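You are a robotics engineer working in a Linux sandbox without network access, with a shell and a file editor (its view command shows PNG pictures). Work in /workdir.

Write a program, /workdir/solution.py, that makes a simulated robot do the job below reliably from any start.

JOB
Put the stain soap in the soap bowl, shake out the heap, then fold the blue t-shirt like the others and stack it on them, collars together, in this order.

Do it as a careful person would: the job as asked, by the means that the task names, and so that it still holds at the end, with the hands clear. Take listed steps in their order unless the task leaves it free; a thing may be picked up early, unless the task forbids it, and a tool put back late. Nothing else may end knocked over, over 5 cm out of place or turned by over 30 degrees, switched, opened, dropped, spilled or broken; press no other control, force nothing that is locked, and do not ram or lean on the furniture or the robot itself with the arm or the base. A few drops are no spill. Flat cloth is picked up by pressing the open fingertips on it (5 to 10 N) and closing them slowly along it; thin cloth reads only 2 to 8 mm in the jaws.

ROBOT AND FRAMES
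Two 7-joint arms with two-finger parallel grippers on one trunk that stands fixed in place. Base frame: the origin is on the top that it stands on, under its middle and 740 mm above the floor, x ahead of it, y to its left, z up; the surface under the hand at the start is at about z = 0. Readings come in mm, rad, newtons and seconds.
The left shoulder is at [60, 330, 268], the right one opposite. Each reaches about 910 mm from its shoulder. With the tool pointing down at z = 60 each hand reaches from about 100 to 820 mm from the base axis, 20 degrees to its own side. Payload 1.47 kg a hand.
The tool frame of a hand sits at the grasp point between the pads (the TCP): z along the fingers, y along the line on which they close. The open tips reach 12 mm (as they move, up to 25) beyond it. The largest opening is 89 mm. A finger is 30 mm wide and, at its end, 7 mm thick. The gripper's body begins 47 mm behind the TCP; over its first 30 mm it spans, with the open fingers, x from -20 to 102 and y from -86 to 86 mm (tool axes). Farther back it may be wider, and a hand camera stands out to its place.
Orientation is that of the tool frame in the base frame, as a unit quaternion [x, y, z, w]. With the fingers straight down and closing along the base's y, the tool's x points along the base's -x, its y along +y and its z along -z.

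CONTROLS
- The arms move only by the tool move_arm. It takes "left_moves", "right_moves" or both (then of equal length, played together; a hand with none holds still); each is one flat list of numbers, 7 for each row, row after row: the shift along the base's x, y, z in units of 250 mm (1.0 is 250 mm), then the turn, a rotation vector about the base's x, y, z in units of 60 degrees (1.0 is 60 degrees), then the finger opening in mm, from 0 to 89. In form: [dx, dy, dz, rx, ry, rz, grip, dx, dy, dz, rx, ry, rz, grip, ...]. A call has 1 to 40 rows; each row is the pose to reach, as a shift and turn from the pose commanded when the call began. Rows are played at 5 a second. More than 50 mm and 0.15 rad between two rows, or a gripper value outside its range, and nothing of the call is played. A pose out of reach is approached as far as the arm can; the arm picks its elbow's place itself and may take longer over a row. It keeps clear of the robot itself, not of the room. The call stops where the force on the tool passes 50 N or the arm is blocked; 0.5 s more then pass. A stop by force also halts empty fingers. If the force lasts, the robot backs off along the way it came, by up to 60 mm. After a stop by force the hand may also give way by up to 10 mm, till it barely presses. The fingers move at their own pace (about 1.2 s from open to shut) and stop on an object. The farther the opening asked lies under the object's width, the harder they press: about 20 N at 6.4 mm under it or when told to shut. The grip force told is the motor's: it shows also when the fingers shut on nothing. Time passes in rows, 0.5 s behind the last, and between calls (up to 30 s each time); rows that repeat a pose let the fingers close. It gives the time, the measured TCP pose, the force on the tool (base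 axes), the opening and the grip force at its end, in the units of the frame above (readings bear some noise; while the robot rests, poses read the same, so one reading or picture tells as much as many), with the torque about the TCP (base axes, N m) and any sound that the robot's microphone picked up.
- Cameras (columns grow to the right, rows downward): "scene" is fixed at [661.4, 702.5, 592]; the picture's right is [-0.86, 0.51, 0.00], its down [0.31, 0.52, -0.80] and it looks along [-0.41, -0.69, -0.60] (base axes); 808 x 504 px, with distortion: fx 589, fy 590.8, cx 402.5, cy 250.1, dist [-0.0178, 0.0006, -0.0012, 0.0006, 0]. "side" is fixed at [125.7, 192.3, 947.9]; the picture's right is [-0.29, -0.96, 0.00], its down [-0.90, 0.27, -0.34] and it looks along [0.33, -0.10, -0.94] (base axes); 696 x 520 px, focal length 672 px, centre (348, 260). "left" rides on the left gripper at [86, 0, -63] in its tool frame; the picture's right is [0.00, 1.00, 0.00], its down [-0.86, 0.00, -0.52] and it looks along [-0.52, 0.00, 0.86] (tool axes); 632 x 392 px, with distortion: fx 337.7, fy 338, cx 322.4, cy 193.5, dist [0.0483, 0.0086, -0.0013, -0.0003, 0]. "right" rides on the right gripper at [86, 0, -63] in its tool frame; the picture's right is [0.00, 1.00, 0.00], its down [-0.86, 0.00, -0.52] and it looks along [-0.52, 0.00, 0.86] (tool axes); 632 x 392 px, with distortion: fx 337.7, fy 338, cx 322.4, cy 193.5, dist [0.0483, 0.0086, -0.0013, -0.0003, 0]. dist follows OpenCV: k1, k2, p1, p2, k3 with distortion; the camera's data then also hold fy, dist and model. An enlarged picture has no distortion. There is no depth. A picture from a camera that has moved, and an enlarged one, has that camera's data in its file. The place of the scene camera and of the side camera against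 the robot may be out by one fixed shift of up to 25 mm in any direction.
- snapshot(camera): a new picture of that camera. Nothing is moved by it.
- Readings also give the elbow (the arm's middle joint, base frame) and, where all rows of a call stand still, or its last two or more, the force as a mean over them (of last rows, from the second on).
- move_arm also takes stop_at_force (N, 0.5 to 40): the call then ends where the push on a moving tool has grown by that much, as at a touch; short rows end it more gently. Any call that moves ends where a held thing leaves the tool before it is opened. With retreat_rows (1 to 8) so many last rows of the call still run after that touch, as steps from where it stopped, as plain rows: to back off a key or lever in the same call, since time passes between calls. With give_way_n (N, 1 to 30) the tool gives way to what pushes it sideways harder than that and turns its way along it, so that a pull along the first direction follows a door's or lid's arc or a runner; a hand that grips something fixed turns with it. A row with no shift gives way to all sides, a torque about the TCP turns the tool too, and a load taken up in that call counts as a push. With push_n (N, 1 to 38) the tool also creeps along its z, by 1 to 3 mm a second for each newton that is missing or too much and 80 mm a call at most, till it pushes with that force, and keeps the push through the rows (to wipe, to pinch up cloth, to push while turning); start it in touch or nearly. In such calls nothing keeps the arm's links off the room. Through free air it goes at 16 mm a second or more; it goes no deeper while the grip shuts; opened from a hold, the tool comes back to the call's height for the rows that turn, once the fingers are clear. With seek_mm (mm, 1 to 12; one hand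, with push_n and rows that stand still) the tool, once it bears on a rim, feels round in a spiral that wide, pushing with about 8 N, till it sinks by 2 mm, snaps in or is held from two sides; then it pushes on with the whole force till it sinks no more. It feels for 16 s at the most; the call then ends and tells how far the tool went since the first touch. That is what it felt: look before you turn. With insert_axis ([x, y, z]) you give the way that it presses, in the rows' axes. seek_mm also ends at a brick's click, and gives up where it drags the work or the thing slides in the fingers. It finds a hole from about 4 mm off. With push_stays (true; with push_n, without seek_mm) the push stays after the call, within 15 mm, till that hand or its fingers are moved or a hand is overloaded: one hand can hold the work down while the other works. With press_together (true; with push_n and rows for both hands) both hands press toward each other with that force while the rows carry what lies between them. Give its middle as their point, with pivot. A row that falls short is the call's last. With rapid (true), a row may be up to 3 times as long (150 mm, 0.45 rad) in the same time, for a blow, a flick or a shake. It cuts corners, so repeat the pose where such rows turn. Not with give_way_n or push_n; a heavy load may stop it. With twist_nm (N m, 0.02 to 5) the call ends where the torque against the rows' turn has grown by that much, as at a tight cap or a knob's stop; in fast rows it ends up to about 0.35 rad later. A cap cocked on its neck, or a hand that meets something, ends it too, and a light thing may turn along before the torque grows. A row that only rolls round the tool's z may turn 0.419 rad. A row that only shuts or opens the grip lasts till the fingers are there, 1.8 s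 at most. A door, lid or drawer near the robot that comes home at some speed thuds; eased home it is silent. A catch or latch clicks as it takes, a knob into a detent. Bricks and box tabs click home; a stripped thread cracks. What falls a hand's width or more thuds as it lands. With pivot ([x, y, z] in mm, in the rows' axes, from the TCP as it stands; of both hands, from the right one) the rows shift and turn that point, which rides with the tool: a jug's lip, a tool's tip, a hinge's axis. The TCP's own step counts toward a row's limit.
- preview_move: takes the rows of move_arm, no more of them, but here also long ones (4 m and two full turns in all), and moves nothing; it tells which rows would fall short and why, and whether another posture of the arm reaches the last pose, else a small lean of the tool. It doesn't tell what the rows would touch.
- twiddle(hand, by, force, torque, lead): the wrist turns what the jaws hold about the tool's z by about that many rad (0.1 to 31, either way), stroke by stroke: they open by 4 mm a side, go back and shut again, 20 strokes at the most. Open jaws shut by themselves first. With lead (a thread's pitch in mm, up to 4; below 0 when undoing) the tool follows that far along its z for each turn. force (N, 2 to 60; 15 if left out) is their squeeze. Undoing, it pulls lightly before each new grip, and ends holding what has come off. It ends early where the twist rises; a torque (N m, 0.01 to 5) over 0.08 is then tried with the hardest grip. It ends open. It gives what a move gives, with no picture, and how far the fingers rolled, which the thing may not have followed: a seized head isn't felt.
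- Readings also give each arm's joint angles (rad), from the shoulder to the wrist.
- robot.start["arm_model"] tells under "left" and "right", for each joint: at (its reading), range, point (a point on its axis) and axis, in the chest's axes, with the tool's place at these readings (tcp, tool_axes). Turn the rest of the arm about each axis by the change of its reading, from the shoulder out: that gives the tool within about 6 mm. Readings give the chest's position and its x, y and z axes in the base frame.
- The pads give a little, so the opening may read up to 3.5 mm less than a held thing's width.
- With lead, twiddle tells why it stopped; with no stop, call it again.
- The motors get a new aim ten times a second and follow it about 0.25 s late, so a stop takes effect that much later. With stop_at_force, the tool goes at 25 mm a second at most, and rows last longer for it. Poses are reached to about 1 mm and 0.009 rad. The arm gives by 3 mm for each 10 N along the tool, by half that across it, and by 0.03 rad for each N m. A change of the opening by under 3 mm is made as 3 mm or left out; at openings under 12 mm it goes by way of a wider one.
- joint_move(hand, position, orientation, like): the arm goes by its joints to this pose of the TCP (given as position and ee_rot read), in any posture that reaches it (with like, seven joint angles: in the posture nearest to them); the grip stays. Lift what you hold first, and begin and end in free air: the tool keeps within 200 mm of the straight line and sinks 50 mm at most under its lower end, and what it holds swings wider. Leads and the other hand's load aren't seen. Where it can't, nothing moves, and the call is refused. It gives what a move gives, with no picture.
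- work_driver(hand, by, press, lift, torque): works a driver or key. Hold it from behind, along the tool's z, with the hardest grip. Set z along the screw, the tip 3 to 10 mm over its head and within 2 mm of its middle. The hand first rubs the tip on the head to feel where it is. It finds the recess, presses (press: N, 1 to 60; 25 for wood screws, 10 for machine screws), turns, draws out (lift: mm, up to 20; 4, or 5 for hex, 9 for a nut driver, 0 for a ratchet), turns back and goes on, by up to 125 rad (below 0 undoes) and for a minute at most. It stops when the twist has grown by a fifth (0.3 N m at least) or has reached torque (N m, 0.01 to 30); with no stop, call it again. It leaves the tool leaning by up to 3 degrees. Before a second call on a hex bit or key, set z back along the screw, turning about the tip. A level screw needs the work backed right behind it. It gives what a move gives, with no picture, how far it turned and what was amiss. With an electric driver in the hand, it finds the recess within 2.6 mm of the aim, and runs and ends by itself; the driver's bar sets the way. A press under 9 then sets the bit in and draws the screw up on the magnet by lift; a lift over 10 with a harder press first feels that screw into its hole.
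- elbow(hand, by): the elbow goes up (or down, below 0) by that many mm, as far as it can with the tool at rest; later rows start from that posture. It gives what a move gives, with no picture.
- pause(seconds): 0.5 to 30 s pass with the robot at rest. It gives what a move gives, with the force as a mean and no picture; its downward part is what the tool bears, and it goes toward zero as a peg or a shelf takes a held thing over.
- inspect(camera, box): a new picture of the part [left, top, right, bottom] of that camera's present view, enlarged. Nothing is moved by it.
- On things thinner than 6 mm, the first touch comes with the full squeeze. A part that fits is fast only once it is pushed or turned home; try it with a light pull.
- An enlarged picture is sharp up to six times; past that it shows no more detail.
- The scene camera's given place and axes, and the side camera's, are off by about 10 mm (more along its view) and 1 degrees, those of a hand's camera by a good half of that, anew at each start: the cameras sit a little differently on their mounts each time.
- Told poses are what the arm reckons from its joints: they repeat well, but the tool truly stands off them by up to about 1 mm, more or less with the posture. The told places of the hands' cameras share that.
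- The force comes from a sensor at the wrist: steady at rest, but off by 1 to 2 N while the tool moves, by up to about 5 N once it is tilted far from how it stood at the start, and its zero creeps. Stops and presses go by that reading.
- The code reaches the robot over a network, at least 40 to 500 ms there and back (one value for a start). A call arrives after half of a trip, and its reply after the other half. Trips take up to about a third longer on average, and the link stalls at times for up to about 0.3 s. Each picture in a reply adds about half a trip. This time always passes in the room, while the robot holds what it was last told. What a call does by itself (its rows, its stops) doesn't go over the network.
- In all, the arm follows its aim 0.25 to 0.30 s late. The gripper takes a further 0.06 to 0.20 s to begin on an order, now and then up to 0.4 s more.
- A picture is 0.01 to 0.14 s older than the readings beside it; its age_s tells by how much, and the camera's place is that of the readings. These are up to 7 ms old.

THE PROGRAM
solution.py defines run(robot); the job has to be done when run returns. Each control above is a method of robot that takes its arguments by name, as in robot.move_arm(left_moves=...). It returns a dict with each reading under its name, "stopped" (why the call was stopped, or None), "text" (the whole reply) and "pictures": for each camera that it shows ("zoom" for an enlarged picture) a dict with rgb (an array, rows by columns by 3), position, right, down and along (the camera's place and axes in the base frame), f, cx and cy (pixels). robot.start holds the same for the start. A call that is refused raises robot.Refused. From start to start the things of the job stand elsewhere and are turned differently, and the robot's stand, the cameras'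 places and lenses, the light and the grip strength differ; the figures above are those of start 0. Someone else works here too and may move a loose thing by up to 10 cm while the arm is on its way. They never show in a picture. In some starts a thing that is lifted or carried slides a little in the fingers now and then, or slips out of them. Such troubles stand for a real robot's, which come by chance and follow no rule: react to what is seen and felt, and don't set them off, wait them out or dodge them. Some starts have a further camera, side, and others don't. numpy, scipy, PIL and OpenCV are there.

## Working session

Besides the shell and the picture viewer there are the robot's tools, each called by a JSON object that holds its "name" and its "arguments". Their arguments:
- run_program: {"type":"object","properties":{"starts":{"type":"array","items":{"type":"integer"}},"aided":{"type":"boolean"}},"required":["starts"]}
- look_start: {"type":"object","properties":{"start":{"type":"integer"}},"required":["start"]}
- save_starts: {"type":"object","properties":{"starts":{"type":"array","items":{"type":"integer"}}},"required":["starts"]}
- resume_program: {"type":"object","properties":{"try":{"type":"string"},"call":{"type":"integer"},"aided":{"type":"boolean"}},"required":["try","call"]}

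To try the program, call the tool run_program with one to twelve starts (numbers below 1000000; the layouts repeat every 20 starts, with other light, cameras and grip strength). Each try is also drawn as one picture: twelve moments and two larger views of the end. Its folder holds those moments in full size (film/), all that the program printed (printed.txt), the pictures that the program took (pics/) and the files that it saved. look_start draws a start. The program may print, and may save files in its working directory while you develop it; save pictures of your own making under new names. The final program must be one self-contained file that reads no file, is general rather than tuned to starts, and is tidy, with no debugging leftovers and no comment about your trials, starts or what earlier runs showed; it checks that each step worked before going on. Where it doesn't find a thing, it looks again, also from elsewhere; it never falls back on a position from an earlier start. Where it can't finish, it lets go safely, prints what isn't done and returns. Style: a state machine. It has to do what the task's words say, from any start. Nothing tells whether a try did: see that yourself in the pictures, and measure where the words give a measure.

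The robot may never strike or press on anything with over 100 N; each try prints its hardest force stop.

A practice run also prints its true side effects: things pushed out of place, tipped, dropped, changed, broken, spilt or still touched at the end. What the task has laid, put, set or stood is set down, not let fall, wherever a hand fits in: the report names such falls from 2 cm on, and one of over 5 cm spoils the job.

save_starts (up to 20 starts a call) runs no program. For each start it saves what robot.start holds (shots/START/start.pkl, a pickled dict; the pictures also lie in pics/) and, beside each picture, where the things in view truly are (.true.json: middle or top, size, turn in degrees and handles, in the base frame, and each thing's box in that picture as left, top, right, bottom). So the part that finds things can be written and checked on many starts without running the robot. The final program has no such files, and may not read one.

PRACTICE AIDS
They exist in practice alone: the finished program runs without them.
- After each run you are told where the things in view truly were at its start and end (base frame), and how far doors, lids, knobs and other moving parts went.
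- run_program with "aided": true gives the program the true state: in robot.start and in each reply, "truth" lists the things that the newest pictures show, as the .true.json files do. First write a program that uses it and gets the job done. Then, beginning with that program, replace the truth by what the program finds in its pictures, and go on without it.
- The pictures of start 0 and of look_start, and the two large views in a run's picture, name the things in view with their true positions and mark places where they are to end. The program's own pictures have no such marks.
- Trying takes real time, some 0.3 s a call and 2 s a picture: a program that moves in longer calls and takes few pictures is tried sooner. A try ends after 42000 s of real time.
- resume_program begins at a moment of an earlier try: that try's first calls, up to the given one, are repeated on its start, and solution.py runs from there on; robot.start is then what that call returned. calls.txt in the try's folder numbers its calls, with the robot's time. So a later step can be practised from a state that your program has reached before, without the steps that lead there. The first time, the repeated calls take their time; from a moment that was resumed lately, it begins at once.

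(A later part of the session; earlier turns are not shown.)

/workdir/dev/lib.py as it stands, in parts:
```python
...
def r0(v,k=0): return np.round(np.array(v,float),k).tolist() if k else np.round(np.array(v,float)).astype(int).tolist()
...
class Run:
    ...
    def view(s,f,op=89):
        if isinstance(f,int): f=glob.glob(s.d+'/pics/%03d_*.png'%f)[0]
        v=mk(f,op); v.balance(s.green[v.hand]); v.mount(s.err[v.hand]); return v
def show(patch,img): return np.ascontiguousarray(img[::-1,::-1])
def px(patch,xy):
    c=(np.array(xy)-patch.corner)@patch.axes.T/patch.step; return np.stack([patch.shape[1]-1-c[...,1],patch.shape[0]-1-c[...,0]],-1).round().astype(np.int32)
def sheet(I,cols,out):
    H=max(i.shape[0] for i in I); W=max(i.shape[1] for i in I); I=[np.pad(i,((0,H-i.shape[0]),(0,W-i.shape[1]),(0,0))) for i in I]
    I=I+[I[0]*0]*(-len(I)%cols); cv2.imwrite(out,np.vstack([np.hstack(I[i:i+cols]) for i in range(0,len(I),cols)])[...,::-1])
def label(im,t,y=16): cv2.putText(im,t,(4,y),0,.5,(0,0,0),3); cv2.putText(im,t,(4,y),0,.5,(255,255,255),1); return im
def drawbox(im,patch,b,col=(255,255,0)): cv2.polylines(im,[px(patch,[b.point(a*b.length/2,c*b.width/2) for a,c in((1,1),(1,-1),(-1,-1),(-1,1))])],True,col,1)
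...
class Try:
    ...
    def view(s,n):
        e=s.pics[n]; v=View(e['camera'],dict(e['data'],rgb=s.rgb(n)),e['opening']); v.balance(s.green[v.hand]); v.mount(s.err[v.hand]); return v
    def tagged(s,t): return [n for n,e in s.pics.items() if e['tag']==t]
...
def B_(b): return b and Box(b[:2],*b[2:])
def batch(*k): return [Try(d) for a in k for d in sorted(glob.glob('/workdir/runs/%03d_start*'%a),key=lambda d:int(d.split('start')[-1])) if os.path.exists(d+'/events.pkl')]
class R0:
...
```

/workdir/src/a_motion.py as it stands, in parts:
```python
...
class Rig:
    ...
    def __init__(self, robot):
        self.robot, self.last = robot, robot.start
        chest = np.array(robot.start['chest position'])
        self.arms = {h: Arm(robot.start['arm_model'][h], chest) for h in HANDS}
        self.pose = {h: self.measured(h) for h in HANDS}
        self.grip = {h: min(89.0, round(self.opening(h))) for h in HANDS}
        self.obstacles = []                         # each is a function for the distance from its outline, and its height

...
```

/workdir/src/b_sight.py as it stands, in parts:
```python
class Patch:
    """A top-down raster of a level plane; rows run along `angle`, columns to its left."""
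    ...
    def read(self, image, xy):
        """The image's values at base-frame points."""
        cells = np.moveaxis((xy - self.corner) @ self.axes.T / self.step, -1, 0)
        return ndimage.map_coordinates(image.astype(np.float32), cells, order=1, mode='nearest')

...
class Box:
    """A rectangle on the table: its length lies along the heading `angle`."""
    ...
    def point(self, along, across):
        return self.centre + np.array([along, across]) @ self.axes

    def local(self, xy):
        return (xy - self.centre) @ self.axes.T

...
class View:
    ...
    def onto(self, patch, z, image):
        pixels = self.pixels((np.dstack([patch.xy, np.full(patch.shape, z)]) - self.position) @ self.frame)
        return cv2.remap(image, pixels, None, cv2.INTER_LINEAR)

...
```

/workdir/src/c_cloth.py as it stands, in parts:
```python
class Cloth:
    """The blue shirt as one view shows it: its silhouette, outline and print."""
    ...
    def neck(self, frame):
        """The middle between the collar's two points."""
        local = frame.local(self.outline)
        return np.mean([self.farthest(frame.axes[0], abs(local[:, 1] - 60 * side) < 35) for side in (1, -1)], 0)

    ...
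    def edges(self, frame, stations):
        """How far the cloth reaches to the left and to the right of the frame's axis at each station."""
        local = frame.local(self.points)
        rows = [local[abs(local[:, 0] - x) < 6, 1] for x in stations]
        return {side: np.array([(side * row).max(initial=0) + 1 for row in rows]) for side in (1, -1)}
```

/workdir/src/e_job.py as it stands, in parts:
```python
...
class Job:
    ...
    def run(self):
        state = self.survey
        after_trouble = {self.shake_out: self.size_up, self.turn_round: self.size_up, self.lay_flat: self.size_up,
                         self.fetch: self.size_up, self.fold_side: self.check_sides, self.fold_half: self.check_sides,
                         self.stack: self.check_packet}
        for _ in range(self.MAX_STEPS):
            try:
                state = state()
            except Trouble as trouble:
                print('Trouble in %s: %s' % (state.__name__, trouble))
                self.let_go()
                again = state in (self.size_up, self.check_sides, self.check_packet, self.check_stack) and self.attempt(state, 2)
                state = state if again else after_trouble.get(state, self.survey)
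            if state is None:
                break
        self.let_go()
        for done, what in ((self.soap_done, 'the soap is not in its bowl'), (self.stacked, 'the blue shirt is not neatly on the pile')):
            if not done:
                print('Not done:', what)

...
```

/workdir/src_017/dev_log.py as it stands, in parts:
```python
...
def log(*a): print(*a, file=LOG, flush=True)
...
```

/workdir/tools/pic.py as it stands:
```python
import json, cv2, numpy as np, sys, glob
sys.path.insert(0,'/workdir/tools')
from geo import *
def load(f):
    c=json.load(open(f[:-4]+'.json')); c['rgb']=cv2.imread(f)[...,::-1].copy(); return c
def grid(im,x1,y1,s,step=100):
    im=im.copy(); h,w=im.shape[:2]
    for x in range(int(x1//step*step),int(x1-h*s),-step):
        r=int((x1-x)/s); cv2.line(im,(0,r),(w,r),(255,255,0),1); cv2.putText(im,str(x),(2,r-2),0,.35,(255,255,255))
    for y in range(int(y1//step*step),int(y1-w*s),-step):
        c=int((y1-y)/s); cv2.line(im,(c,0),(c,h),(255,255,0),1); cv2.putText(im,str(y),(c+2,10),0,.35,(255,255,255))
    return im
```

View /workdir/view/a.png

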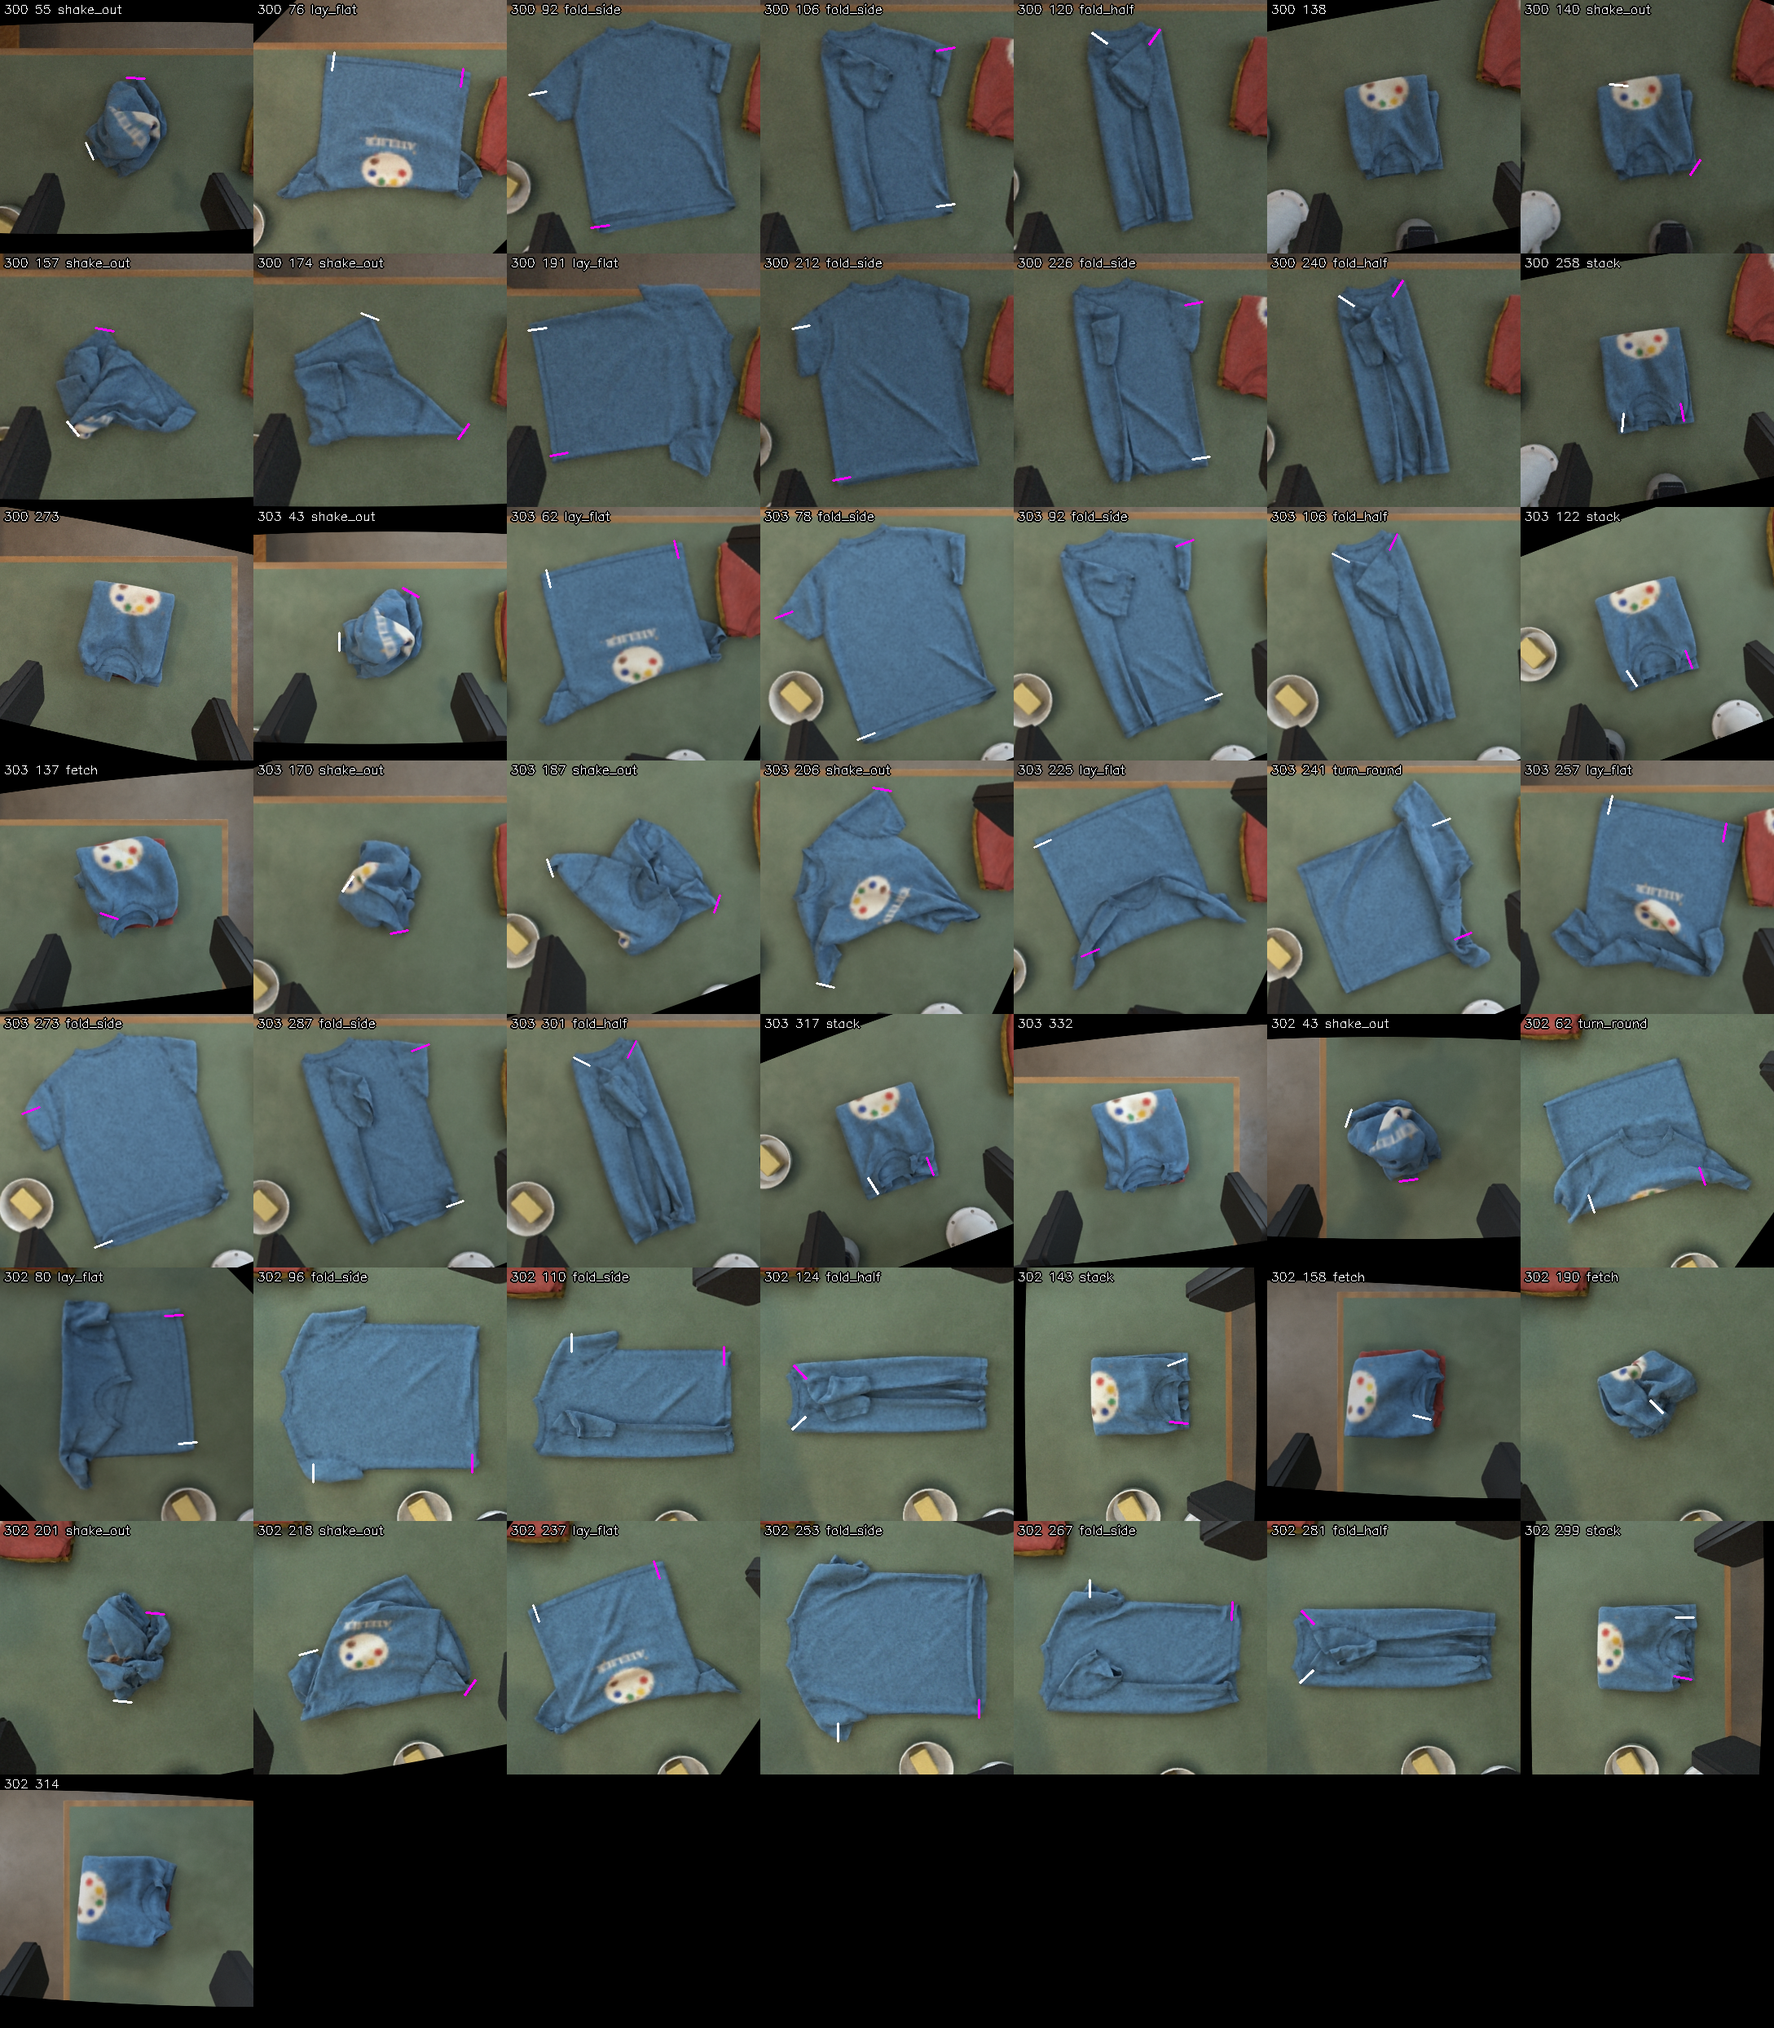

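```bash
cd /workdir && cat > dev/carries.py <<'E'
import glob,re,sys,numpy as np
rows=[]
for b in sys.argv[1:]:
  for f in glob.glob('/workdir/runs/%03d_start*/log.txt'%int(b)):
    n=int(f.split('start')[-1].split('/')[0]); L=open(f).read().split('\n'); st=''; pk=None; op=''
    for l in L:
        if l.startswith('STATE'): st=l.split()[1]
        if l.startswith('MEASURE check_packet'): pk=eval(re.search(r'\[.*?\]',l).group())
        if l.startswith('take cost') and st=='stack': cost=float(l.split()[2]); P=eval(l[l.index('{'):]); ops=[]
        if st=='stack' and 'move_arm' in l and '| q' in l:
            m=re.findall(r' [LR] \[.*?\] ([\d.]+) ',l)
            if len(m)==2 and float(m[0])<15: ops.append(m)
        if l.startswith('MEASURE check_stack') and pk:
            a=[eval(x) for x in re.findall(r'\[.*?\]',l)]; out=int(re.search(r'out (\S+)',l).group(1))
            rows.append((n%20,n,'%3d cost %3.0f skew %2d L %-42s R %-42s grip %s/%s->%s/%s | rel %4d %4d ang %5.1f  %3.0fx%3.0f (pk %3.0fx%3.0f) out %2d'%(n,cost,P['left'][-1],P['left'][-2],P['right'][-2],*ops[0],*ops[-1],*a[2],a[0][2]-a[1][2],a[0][3],a[0][4],pk[3],pk[4],out))); pk=None
for r in sorted(rows): print('%2d'%r[0],r[2])
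E
python dev/carries.py 17 18
```

```text
 0 300 cost  18 skew  0 L [4, 0, -12, 30, -16, -19, 32, 0, -19]      R [8, 2, 3, 34, 2, 4, 15, 5, 4]              grip 8.4/8.4->7.7/7.7 | rel    5    2 ang   1.0  234x208 (pk 240x205) out  8
 1 301 cost  25 skew  0 L [-1, 0, -20, 23, -2, -21, 36, 1, -22]      R [6, 2, 4, 25, 10, 5, 9, 13, 5]             grip 7.3/8.7->5.9/8.1 | rel   11    0 ang  -4.0  219x227 (pk 233x218) out 12
 2 102 cost  90 skew 24 L [-6, -6, -6, 22, -30, -2, -11, -33, -4]    R [9, -15, 22, 61, -30, 17, 49, -24, 20]     grip 6.5/7.8->5.9/7.1 | rel   11    1 ang   1.5  228x211 (pk 239x209) out 15
 2 122 cost  66 skew 24 L [2, -1, 11, 8, -30, -4, -27, -35, 20]      R [5, -8, -4, 39, -50, -1, 54, -36, 1]       grip 8.4/9.2->7.6/8.4 | rel   -4   -5 ang   0.6  226x211 (pk 232x202) out  7
 2 302 cost  74 skew 24 L [-1, -8, 19, 28, -19, 23, -15, -31, 24]    R [-3, -12, -6, 48, -43, -14, 44, -17, -8]   grip 4.5/7.2->3.5/6.1 | rel   22   19 ang   0.7  213x205 (pk 239x194) out 20
 2 302 cost  84 skew 24 L [-2, -12, -1, 16, -28, 10, -19, -29, -4]   R [3, -17, -14, 48, -37, -19, 34, -22, -23]  grip 8.3/8.3->6.7/7.2 | rel    6    6 ang  -1.5  224x222 (pk 237x209) out 11
 3 303 cost  52 skew 24 L [5, -5, 16, 58, -37, 15, 17, -40, 15]      R [-6, -4, 4, 28, 0, 12, 17, 3, 3]           grip 8.3/4.5->7.7/4.0 | rel    6    8 ang  11.7  216x223 (pk 240x208) out 15
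 3 303 cost  55 skew 12 L [5, -7, 12, 51, -46, 20, 29, -33, 9]       R [-5, -5, 4, 14, -2, -3, 15, 0, 4]          grip 8.0/6.4->6.4/4.8 | rel    6    3 ang   6.4  229x209 (pk 242x203) out 14
 4 104 cost  18 skew  0 L [5, 4, -7, 35, -21, -11, 20, -10, -14]     R [5, 6, 0, 33, -10, 0, 14, -4, -2]          grip 10.4/8.1->9.2/6.8 | rel   10    2 ang   1.4  233x194 (pk 239x198) out 17
 5 305 cost  48 skew  0 L [7, -5, -22, 4, -63, -21, -5, -47, -22]    R [-3, -3, 0, 21, 4, 0, 22, -1, 0]           grip 7.6/8.4->7.3/7.6 | rel    6    2 ang  -1.6  230x214 (pk 235x206) out 10
 6 106 cost  22 skew  0 L [5, -5, -11, 47, -28, -26, 20, -5, -11]    R [8, -2, 13, 26, -2, 12, 14, -2, 20]        grip 6.8/9.9->4.8/9.2 | rel   10    2 ang   2.4  222x213 (pk 235x207) out 12
 7 307 cost  29 skew  0 L [8, 0, -20, 12, -38, -23, -12, -30, -23]   R [7, 0, 13, 27, 8, 8, 19, 8, 18]            grip 7.9/8.4->7.7/7.9 | rel    0    5 ang   3.0  231x225 (pk 237x216) out  6
 8 308 cost  44 skew 24 L [9, -8, -7, 50, -47, -6, 24, -31, -10]     R [8, -5, 20, 18, 7, 20, 8, -6, 19]          grip 9.1/7.6->8.4/7.2 | rel    3    0 ang   3.6  230x220 (pk 234x208) out 11
 9 109 cost  40 skew 24 L [4, -5, -16, 61, -7, -20, 22, -16, -14]    R [0, -4, 4, 26, -3, 6, 9, 6, 0]             grip 7.6/6.8->6.0/5.2 | rel    2    5 ang   2.2  233x215 (pk 239x208) out  7
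10 310 cost  22 skew  0 L [5, 0, -16, 14, -41, -27, 20, -12, -19]    R [5, 4, 4, 38, -5, -4, 18, 3, 4]            grip 8.4/9.7->7.6/8.4 | rel    2   -2 ang  -4.0  232x222 (pk 237x214) out  7
11 111 cost  40 skew 12 L [3, -7, -11, 16, -60, -16, 3, -49, -10]    R [6, -4, 8, 16, -2, -1, 23, -2, 17]         grip 8.9/7.9->7.9/7.7 | rel    5    3 ang   1.9  231x218 (pk 235x210) out  9
12 112 cost 105 skew 12 L [-6, -3, 0, 30, -34, 13, -21, -44, 6]      R [-2, -13, -12, 32, -64, -38, 31, -40, -17] grip 6.4/10.4->5.3/8.7 | rel    7   -4 ang  -1.6  227x225 (pk 230x205) out  8
12 312 cost  72 skew 12 L [7, -4, 3, 12, -30, 0, -23, -42, 8]        R [6, -14, -4, 40, -59, -2, 39, -28, -5]     grip 8.1/11.5->7.1/10.3 | rel   -1   -6 ang  -2.6  230x210 (pk 234x196) out 11
13 113 cost  41 skew 24 L [7, -5, -12, 43, -41, -25, 25, -39, -11]   R [6, -4, 8, 18, 1, -1, 29, 9, 17]           grip 8.8/8.8->7.5/8.0 | rel    1    6 ang   2.8  230x227 (pk 238x216) out  7
14 114 cost  34 skew 12 L [5, -7, -15, 47, -34, -24, 24, -23, -28]   R [10, -6, 13, 19, -12, 2, 10, 11, 20]       grip 8.4/8.0->7.2/7.6 | rel    6    1 ang  -0.4  231x219 (pk 236x207) out 10
15 315 cost  32 skew 12 L [6, -2, 17, 50, -40, 16, 17, -35, 12]      R [-1, -3, -2, 22, 6, -1, 16, 10, 0]         grip 9.2/7.7->8.4/7.3 | rel   -2    9 ang   5.4  226x207 (pk 236x214) out 11
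16 316 cost  20 skew  0 L [1, -2, -12, 32, -1, -8, 23, 0, -10]       R [7, -1, 1, 8, 6, 1, 12, 8, 0]              grip 7.9/8.4->7.6/7.6 | rel    8    5 ang   1.8  230x220 (pk 237x207) out 11
17 117 cost  28 skew  0 L [2, 0, -18, 39, -36, -24, 15, 3, -20]      R [8, 2, 13, 13, 0, 8, 15, 8, 20]            grip 7.6/9.7->6.3/8.8 | rel    3    3 ang  -3.0  234x222 (pk 239x213) out  4
18 318 cost  18 skew  0 L [8, 0, 18, 33, -5, 14, 20, -15, 20]        R [6, 2, 1, 35, 15, -6, 13, 3, 0]            grip 10.3/9.2->9.6/8.4 | rel    3   -6 ang  -0.5  235x211 (pk 235x210) out  7
19 299 cost  32 skew 12 L [2, 0, 0, 40, -38, -12, 23, -2, -3]        R [8, 1, 11, 13, 2, 8, 15, -1, 20]           grip 8.8/8.8->6.7/8.4 | rel    8    1 ang   0.1  227x220 (pk 236x219) out  5
```

```bash
cd /workdir && cat > dev/ends.py <<'E'
exec(open('/workdir/dev/lib.py').read())
I=[]
for T in batch(*map(int,sys.argv[1:])):
    n=T.tagged('end')[-1]; v=T.view(n); m=[e for e in T.E if e['kind']=='measure'][-1]; b=B_(m['pile'])
    q=Patch(b.centre,(155,150),.75,b.angle); im=show(q,v.onto(q,55,v.rgb)); drawbox(im,q,Box(b.centre,b.angle,244,215),(255,80,80)); I.append(label(im,T.name))
sheet(I,4,'/workdir/view/a.png')
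E
python dev/ends.py 18
```

```text
(no output)
```

View /workdir/view/a.png

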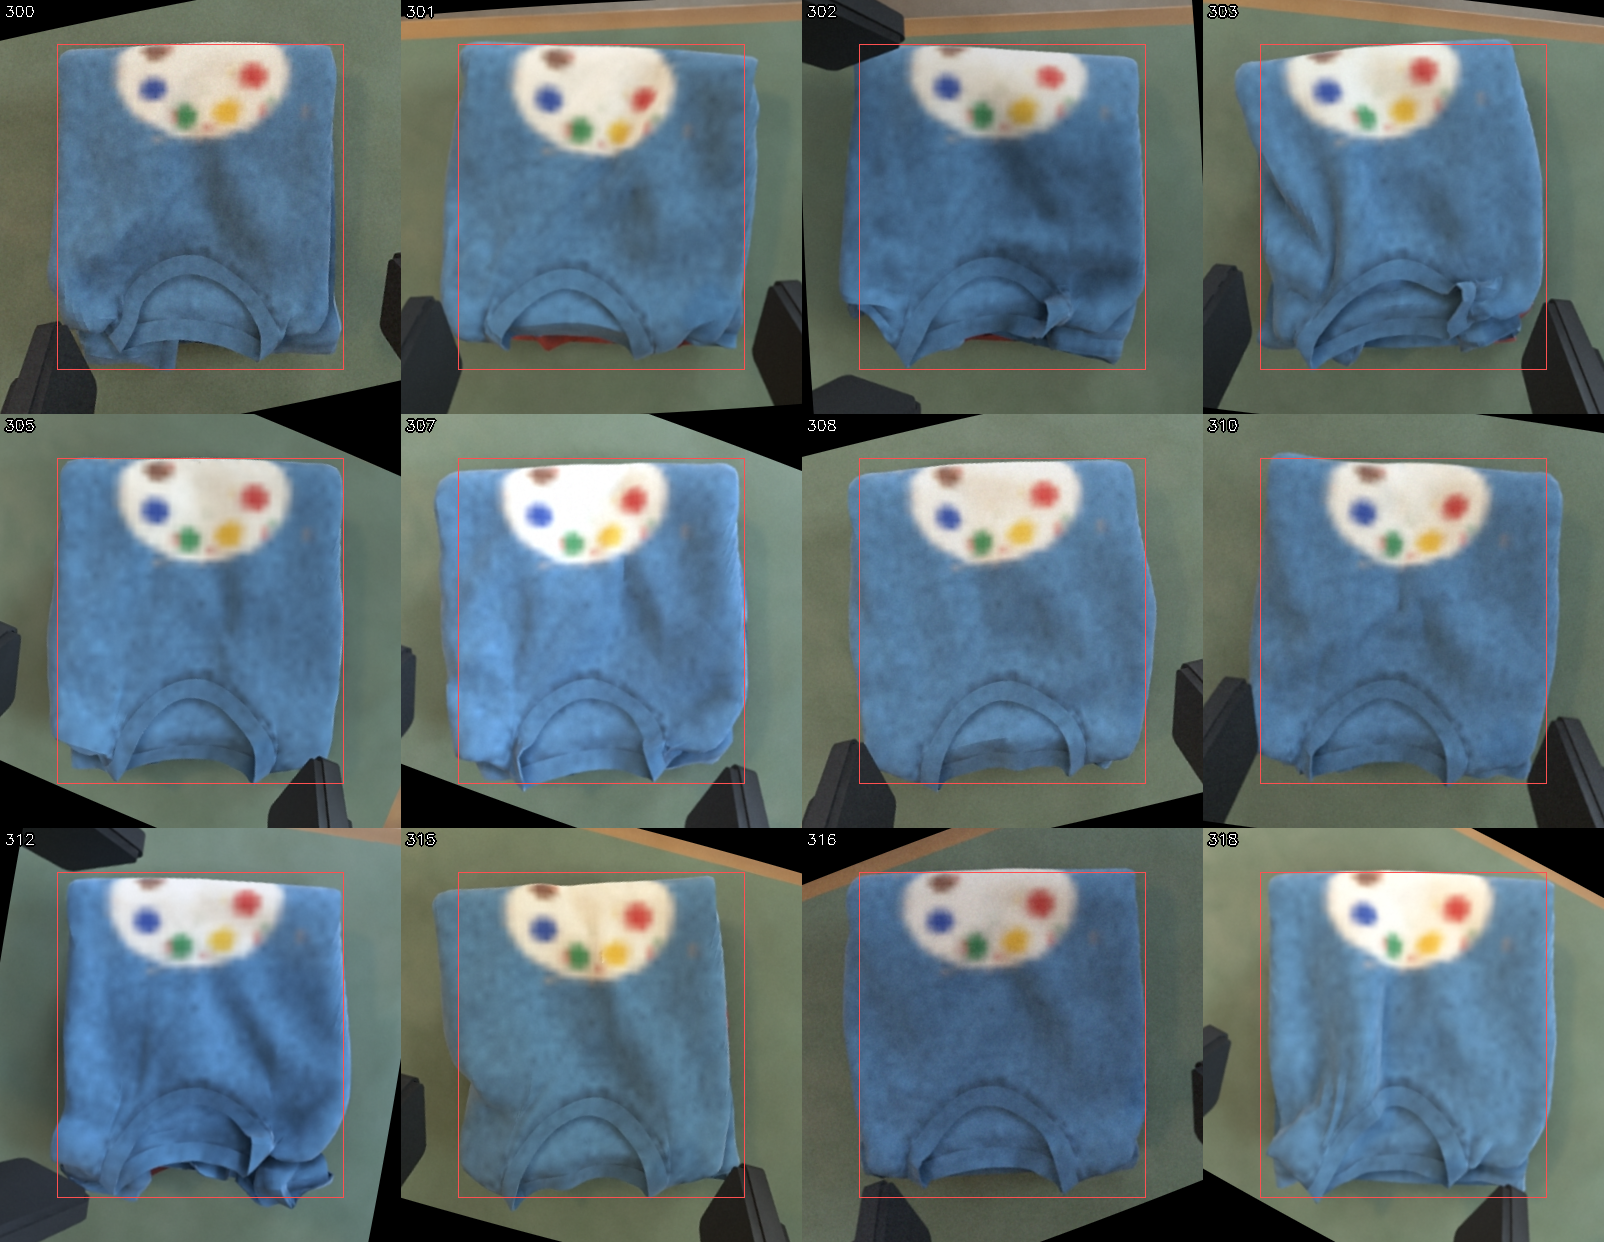

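```bash
cd /workdir && cat > dev/taper.py <<'E'
exec(open('/workdir/dev/lib.py').read())
print(R0(0).start['arm_model']['left']['range'])
I=[]; D=[]
for T in batch(*map(int,sys.argv[1:])):
    for k,h in enumerate(T.takes):
        if h['state']!='fold_half' or T.takes[k-2]['state']!='fold_side': continue
        e=[l for l in T.looks if l['n']<=h['n']][-1]; fr=B_(e['frame']); v=T.view(e['n']); c=Cloth(v,T.table,6); E=c.edges(fr,[25,120,240,340,390,420]); row=[]
        for t,side in zip(T.takes[k-2:k],(1,-1)):
            P=sorted([(fr.local(p[1][0][:2]),fr.local(p[-3][0][:2])) for p in t['paths'].values()],key=lambda x:x[0][0])[-1]
            row.append('pinch %s line %d edges %s'%(r0(P[0]),side*(P[0][1]+P[1][1])/2-10,r0(E[side]))); D.append((side,P[0][0],abs(P[0][1]),side*(P[0][1]+P[1][1])/2-10,*E[side]))
        print('%4s'%T.name,'neck',r0(fr.local(c.neck(fr))),' | '.join('%-62s'%r for r in row))
        q=Patch(fr.point(400,0),(105,125),1.,fr.angle); im=show(q,v.onto(q,6,v.rgb))
        for p in h['paths'].values():
            d=Rot.from_quat(p[1][1]).apply([0,1,0])[:2]*22; cv2.line(im,*[tuple(px(q,p[1][0][:2]+s*d).tolist()) for s in(1,-1)],(255,255,255),1)
        nx=[l for l in T.looks if l['n']>h['n'] and l['state']=='check_packet']
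        if not nx: continue
        v=T.view(nx[0]['n']); q=Patch(fr.point(120,0),(140,125),1.,fr.angle); im2=show(q,v.onto(q,14,v.rgb))
        for p in h['paths'].values(): cv2.circle(im2,tuple(px(q,p[-3][0][:2]).tolist()),2,(255,255,0),-1)
        if k+1<len(T.takes) and T.takes[k+1]['state']=='stack':
            for p in T.takes[k+1]['paths'].values():
                d=Rot.from_quat(p[1][1]).apply([0,1,0])[:2]*35; cv2.line(im2,*[tuple(px(q,p[1][0][:2]+s*d).tolist()) for s in(1,-1)],(255,255,255),1)
        I.append(label(np.vstack([im,im2]),T.name))
np.save('/tmp/taper.npy',D); sheet(I[-21:],7,'/workdir/view/a.png')
E
python dev/taper.py 17 18
```

```text
[[-3.05433, 3.05433], [-2.02458, 2.05949], [-3.05433, 3.05433], [-0.05236, 3.15905], [-3.05433, 3.05433], [-1.65806, 3.10669], [-3.05433, 3.05433]]
 102 neck [469, 6] pinch [373, 210] line 96 edges [84, 94, 96, 94, 94, 93]        | pinch [327, -221] line 95 edges [96, 104, 107, 104, 104, 102] 
 104 neck [488, -10] pinch [374, 249] line 96 edges [78, 86, 87, 86, 86, 85]        | pinch [418, -149] line 95 edges [98, 105, 111, 126, 107, 102] 
 104 neck [468, 0] pinch [388, 203] line 96 edges [91, 93, 93, 92, 91, 90]        | pinch [365, -170] line 94 edges [81, 98, 98, 87, 82, 78]      
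 106 neck [484, 0] pinch [401, 206] line 97 edges [83, 90, 89, 88, 87, 86]        | pinch [391, -206] line 97 edges [84, 99, 105, 106, 106, 105]  
 109 neck [484, -2] pinch [375, 247] line 96 edges [90, 92, 91, 92, 92, 91]        | pinch [388, -219] line 95 edges [79, 94, 100, 98, 99, 99]     
 111 neck [484, 6] pinch [404, 207] line 96 edges [90, 96, 98, 98, 97, 96]        | pinch [369, -240] line 94 edges [98, 102, 101, 98, 98, 98]    
 112 neck [462, -9] pinch [355, 260] line 97 edges [84, 89, 90, 88, 85, 83]        | pinch [369, -206] line 95 edges [93, 100, 103, 101, 99, 99]   
 113 neck [482, -11] pinch [371, 249] line 96 edges [97, 100, 94, 86, 83, 82]       | pinch [396, -201] line 97 edges [88, 99, 107, 110, 112, 111]  
 114 neck [490, -5] pinch [404, 207] line 96 edges [84, 88, 90, 88, 87, 85]        | pinch [403, -193] line 94 edges [94, 102, 105, 106, 105, 106] 
 117 neck [485, 3] pinch [404, 207] line 97 edges [86, 91, 93, 91, 90, 89]        | pinch [367, -241] line 96 edges [97, 103, 105, 102, 102, 101] 
 122 neck [469, -1] pinch [395, 202] line 96 edges [86, 90, 91, 88, 88, 86]        | pinch [353, -242] line 95 edges [81, 95, 101, 100, 101, 102]  
 132 neck [476, 14] pinch [392, 201] line 96 edges [93, 95, 97, 96, 95, 96]        | pinch [380, -178] line 96 edges [77, 87, 88, 85, 82, 79]      
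 299 neck [485, 0] pinch [375, 254] line 97 edges [88, 93, 97, 95, 96, 96]        | pinch [364, -242] line 92 edges [99, 103, 101, 99, 99, 98]    
 300 neck [486, 2] pinch [366, 252] line 97 edges [83, 88, 91, 91, 92, 92]        | pinch [394, -206] line 94 edges [102, 107, 107, 105, 104, 103]
 300 neck [482, 20] pinch [401, 198] line 97 edges [86, 95, 101, 107, 112, 112]    | pinch [394, -192] line 92 edges [99, 98, 93, 83, 79, 75]      
 301 neck [488, -5] pinch [371, 253] line 97 edges [90, 97, 92, 88, 85, 82]        | pinch [364, -239] line 96 edges [95, 103, 111, 111, 112, 111] 
 302 neck [485, 11] pinch [406, 190] line 96 edges [86, 91, 94, 93, 94, 92]        | pinch [391, -179] line 91 edges [93, 95, 93, 85, 83, 81]      
 302 neck [481, -6] pinch [361, 219] line 96 edges [80, 94, 98, 97, 97, 96]        | pinch [367, -198] line 92 edges [94, 100, 100, 97, 95, 96]    
 303 neck [487, -6] pinch [366, 249] line 97 edges [80, 88, 89, 88, 88, 87]        | pinch [396, -210] line 95 edges [85, 100, 106, 106, 106, 106] 
 303 neck [488, 2] pinch [386, 212] line 97 edges [91, 95, 92, 88, 87, 85]        | pinch [406, -196] line 95 edges [84, 98, 102, 100, 100, 99]   
 305 neck [482, -6] pinch [371, 249] line 96 edges [88, 93, 92, 90, 89, 86]        | pinch [395, -199] line 95 edges [90, 99, 102, 99, 98, 98]     
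 307 neck [485, 1] pinch [403, 206] line 97 edges [87, 94, 99, 99, 97, 95]        | pinch [370, -238] line 91 edges [104, 107, 105, 101, 100, 99] 
 308 neck [484, -3] pinch [373, 250] line 96 edges [89, 91, 92, 91, 92, 91]        | pinch [382, -216] line 94 edges [95, 100, 100, 99, 97, 97]    
 310 neck [485, -3] pinch [376, 253] line 96 edges [84, 91, 96, 92, 93, 92]        | pinch [393, -208] line 93 edges [100, 107, 108, 106, 107, 106]
 312 neck [471, -1] pinch [390, 196] line 97 edges [77, 86, 89, 87, 86, 83]        | pinch [351, -239] line 95 edges [83, 96, 99, 97, 96, 96]      
 315 neck [485, -9] pinch [346, 233] line 97 edges [94, 102, 102, 97, 98, 96]      | pinch [393, -213] line 91 edges [87, 98, 101, 100, 100, 98]   
 316 neck [489, -4] pinch [375, 252] line 96 edges [98, 101, 95, 90, 86, 84]       | pinch [385, -228] line 96 edges [81, 92, 100, 102, 102, 103]  
 318 neck [485, -3] pinch [375, 248] line 96 edges [89, 93, 90, 88, 87, 86]        | pinch [393, -210] line 96 edges [104, 112, 112, 108, 107, 105]
```

View /workdir/view/a.png

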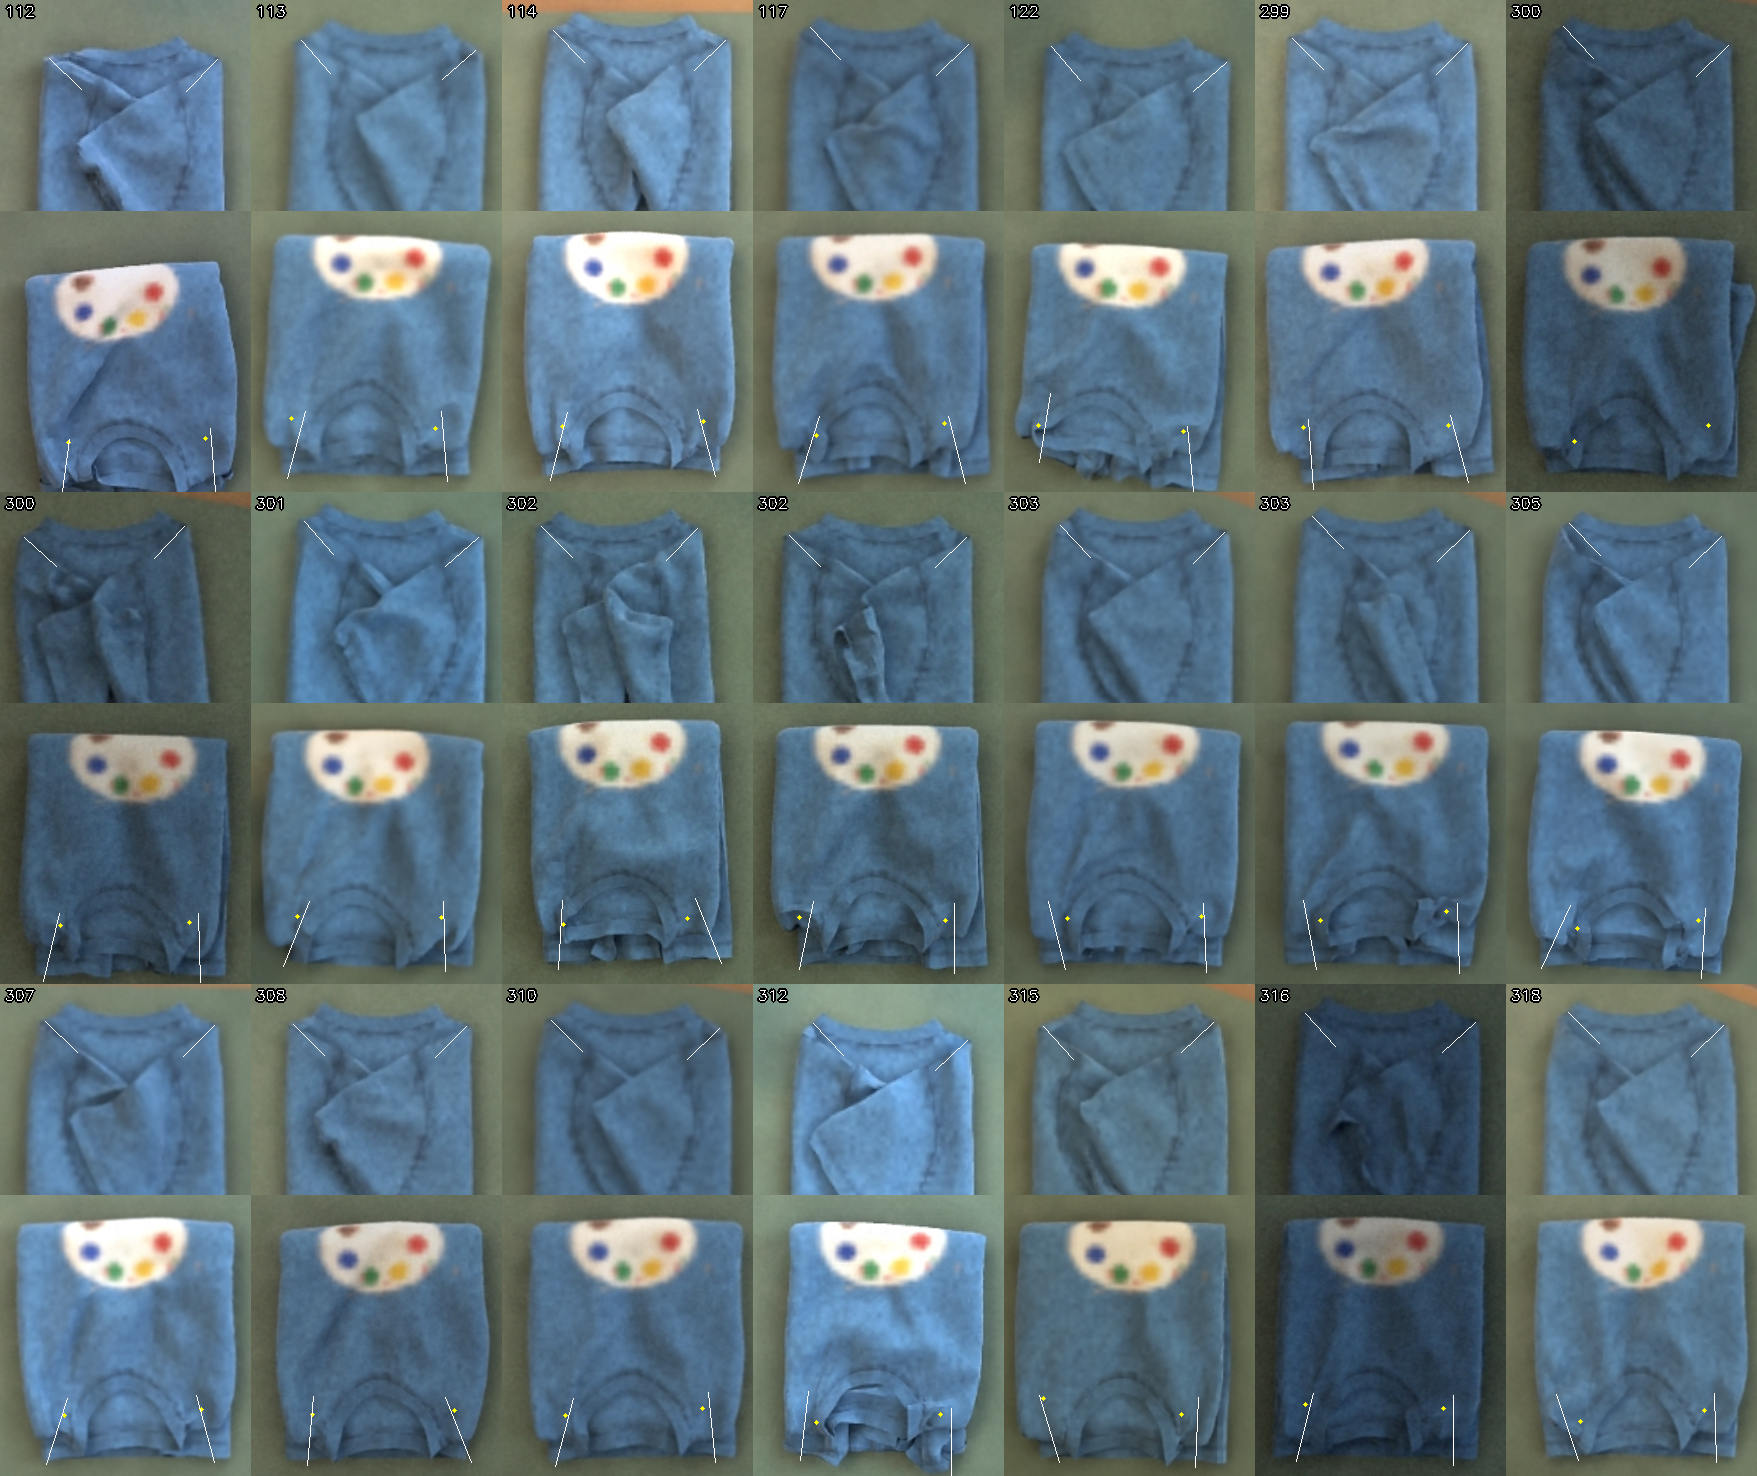

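```bash
cd /workdir && ls runs/018_start305/film; python dev/carries.py 15 16 2>&1 | cut -c1-12,118-220 | head -20; python - <<'E'
import cv2,glob
for f in sorted(glob.glob('/workdir/runs/018_start305/film/*'))[-3:]: print(f,cv2.imread(f).shape)
E
```

```text
00_0s.png
01_19s.png
02_38s.png
03_58s.png
04_90s.png
05_114s.png
06_139s.png
07_168s.png
08_202s.png
09_238s.png
10_284s.png
11_319s.png
 0  80 cost p 9.2/9.2->8.4/8.0 | rel    8    2 ang  -0.9  231x227 (pk 236x220) out  7
 1  81 cost p 7.2/10.0->5.2/8.8 | rel   -2   -4 ang  -8.3  230x245 (pk 234x227) out 13
 3  83 cost p 6.5/8.1->5.9/6.5 | rel   -4    9 ang   0.3  231x229 (pk 240x226) out 12
 5  85 cost p 9.6/7.5->8.8/6.8 | rel  -14   -5 ang  -0.4  232x222 (pk 238x218) out 10
 7  87 cost p 8.8/8.4->7.7/7.7 | rel    4   -3 ang  -3.7  230x239 (pk 238x233) out 12
 8  88 cost p 9.0/7.4->8.2/7.0 | rel  -21   -4 ang   1.5  228x229 (pk 237x219) out 13
10  90 cost p 8.0/10.4->7.2/9.2 | rel  -23    0 ang  -1.5  225x216 (pk 238x214) out  9
15  95 cost p 9.3/8.4->8.1/6.5 | rel    5    9 ang   1.2  228x223 (pk 236x216) out 11
16  96 cost p 8.6/8.6->7.4/7.4 | rel    0   -3 ang  -3.3  232x228 (pk 238x223) out 12
18  98 cost p 9.7/10.3->8.7/8.7 | rel  -19   -6 ang  -0.8  230x224 (pk 236x220) out  9
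/workdir/runs/018_start305/film/09_238s.png (400, 640, 3)
/workdir/runs/018_start305/film/10_284s.png (400, 640, 3)
/workdir/runs/018_start305/film/11_319s.png (400, 640, 3)
```

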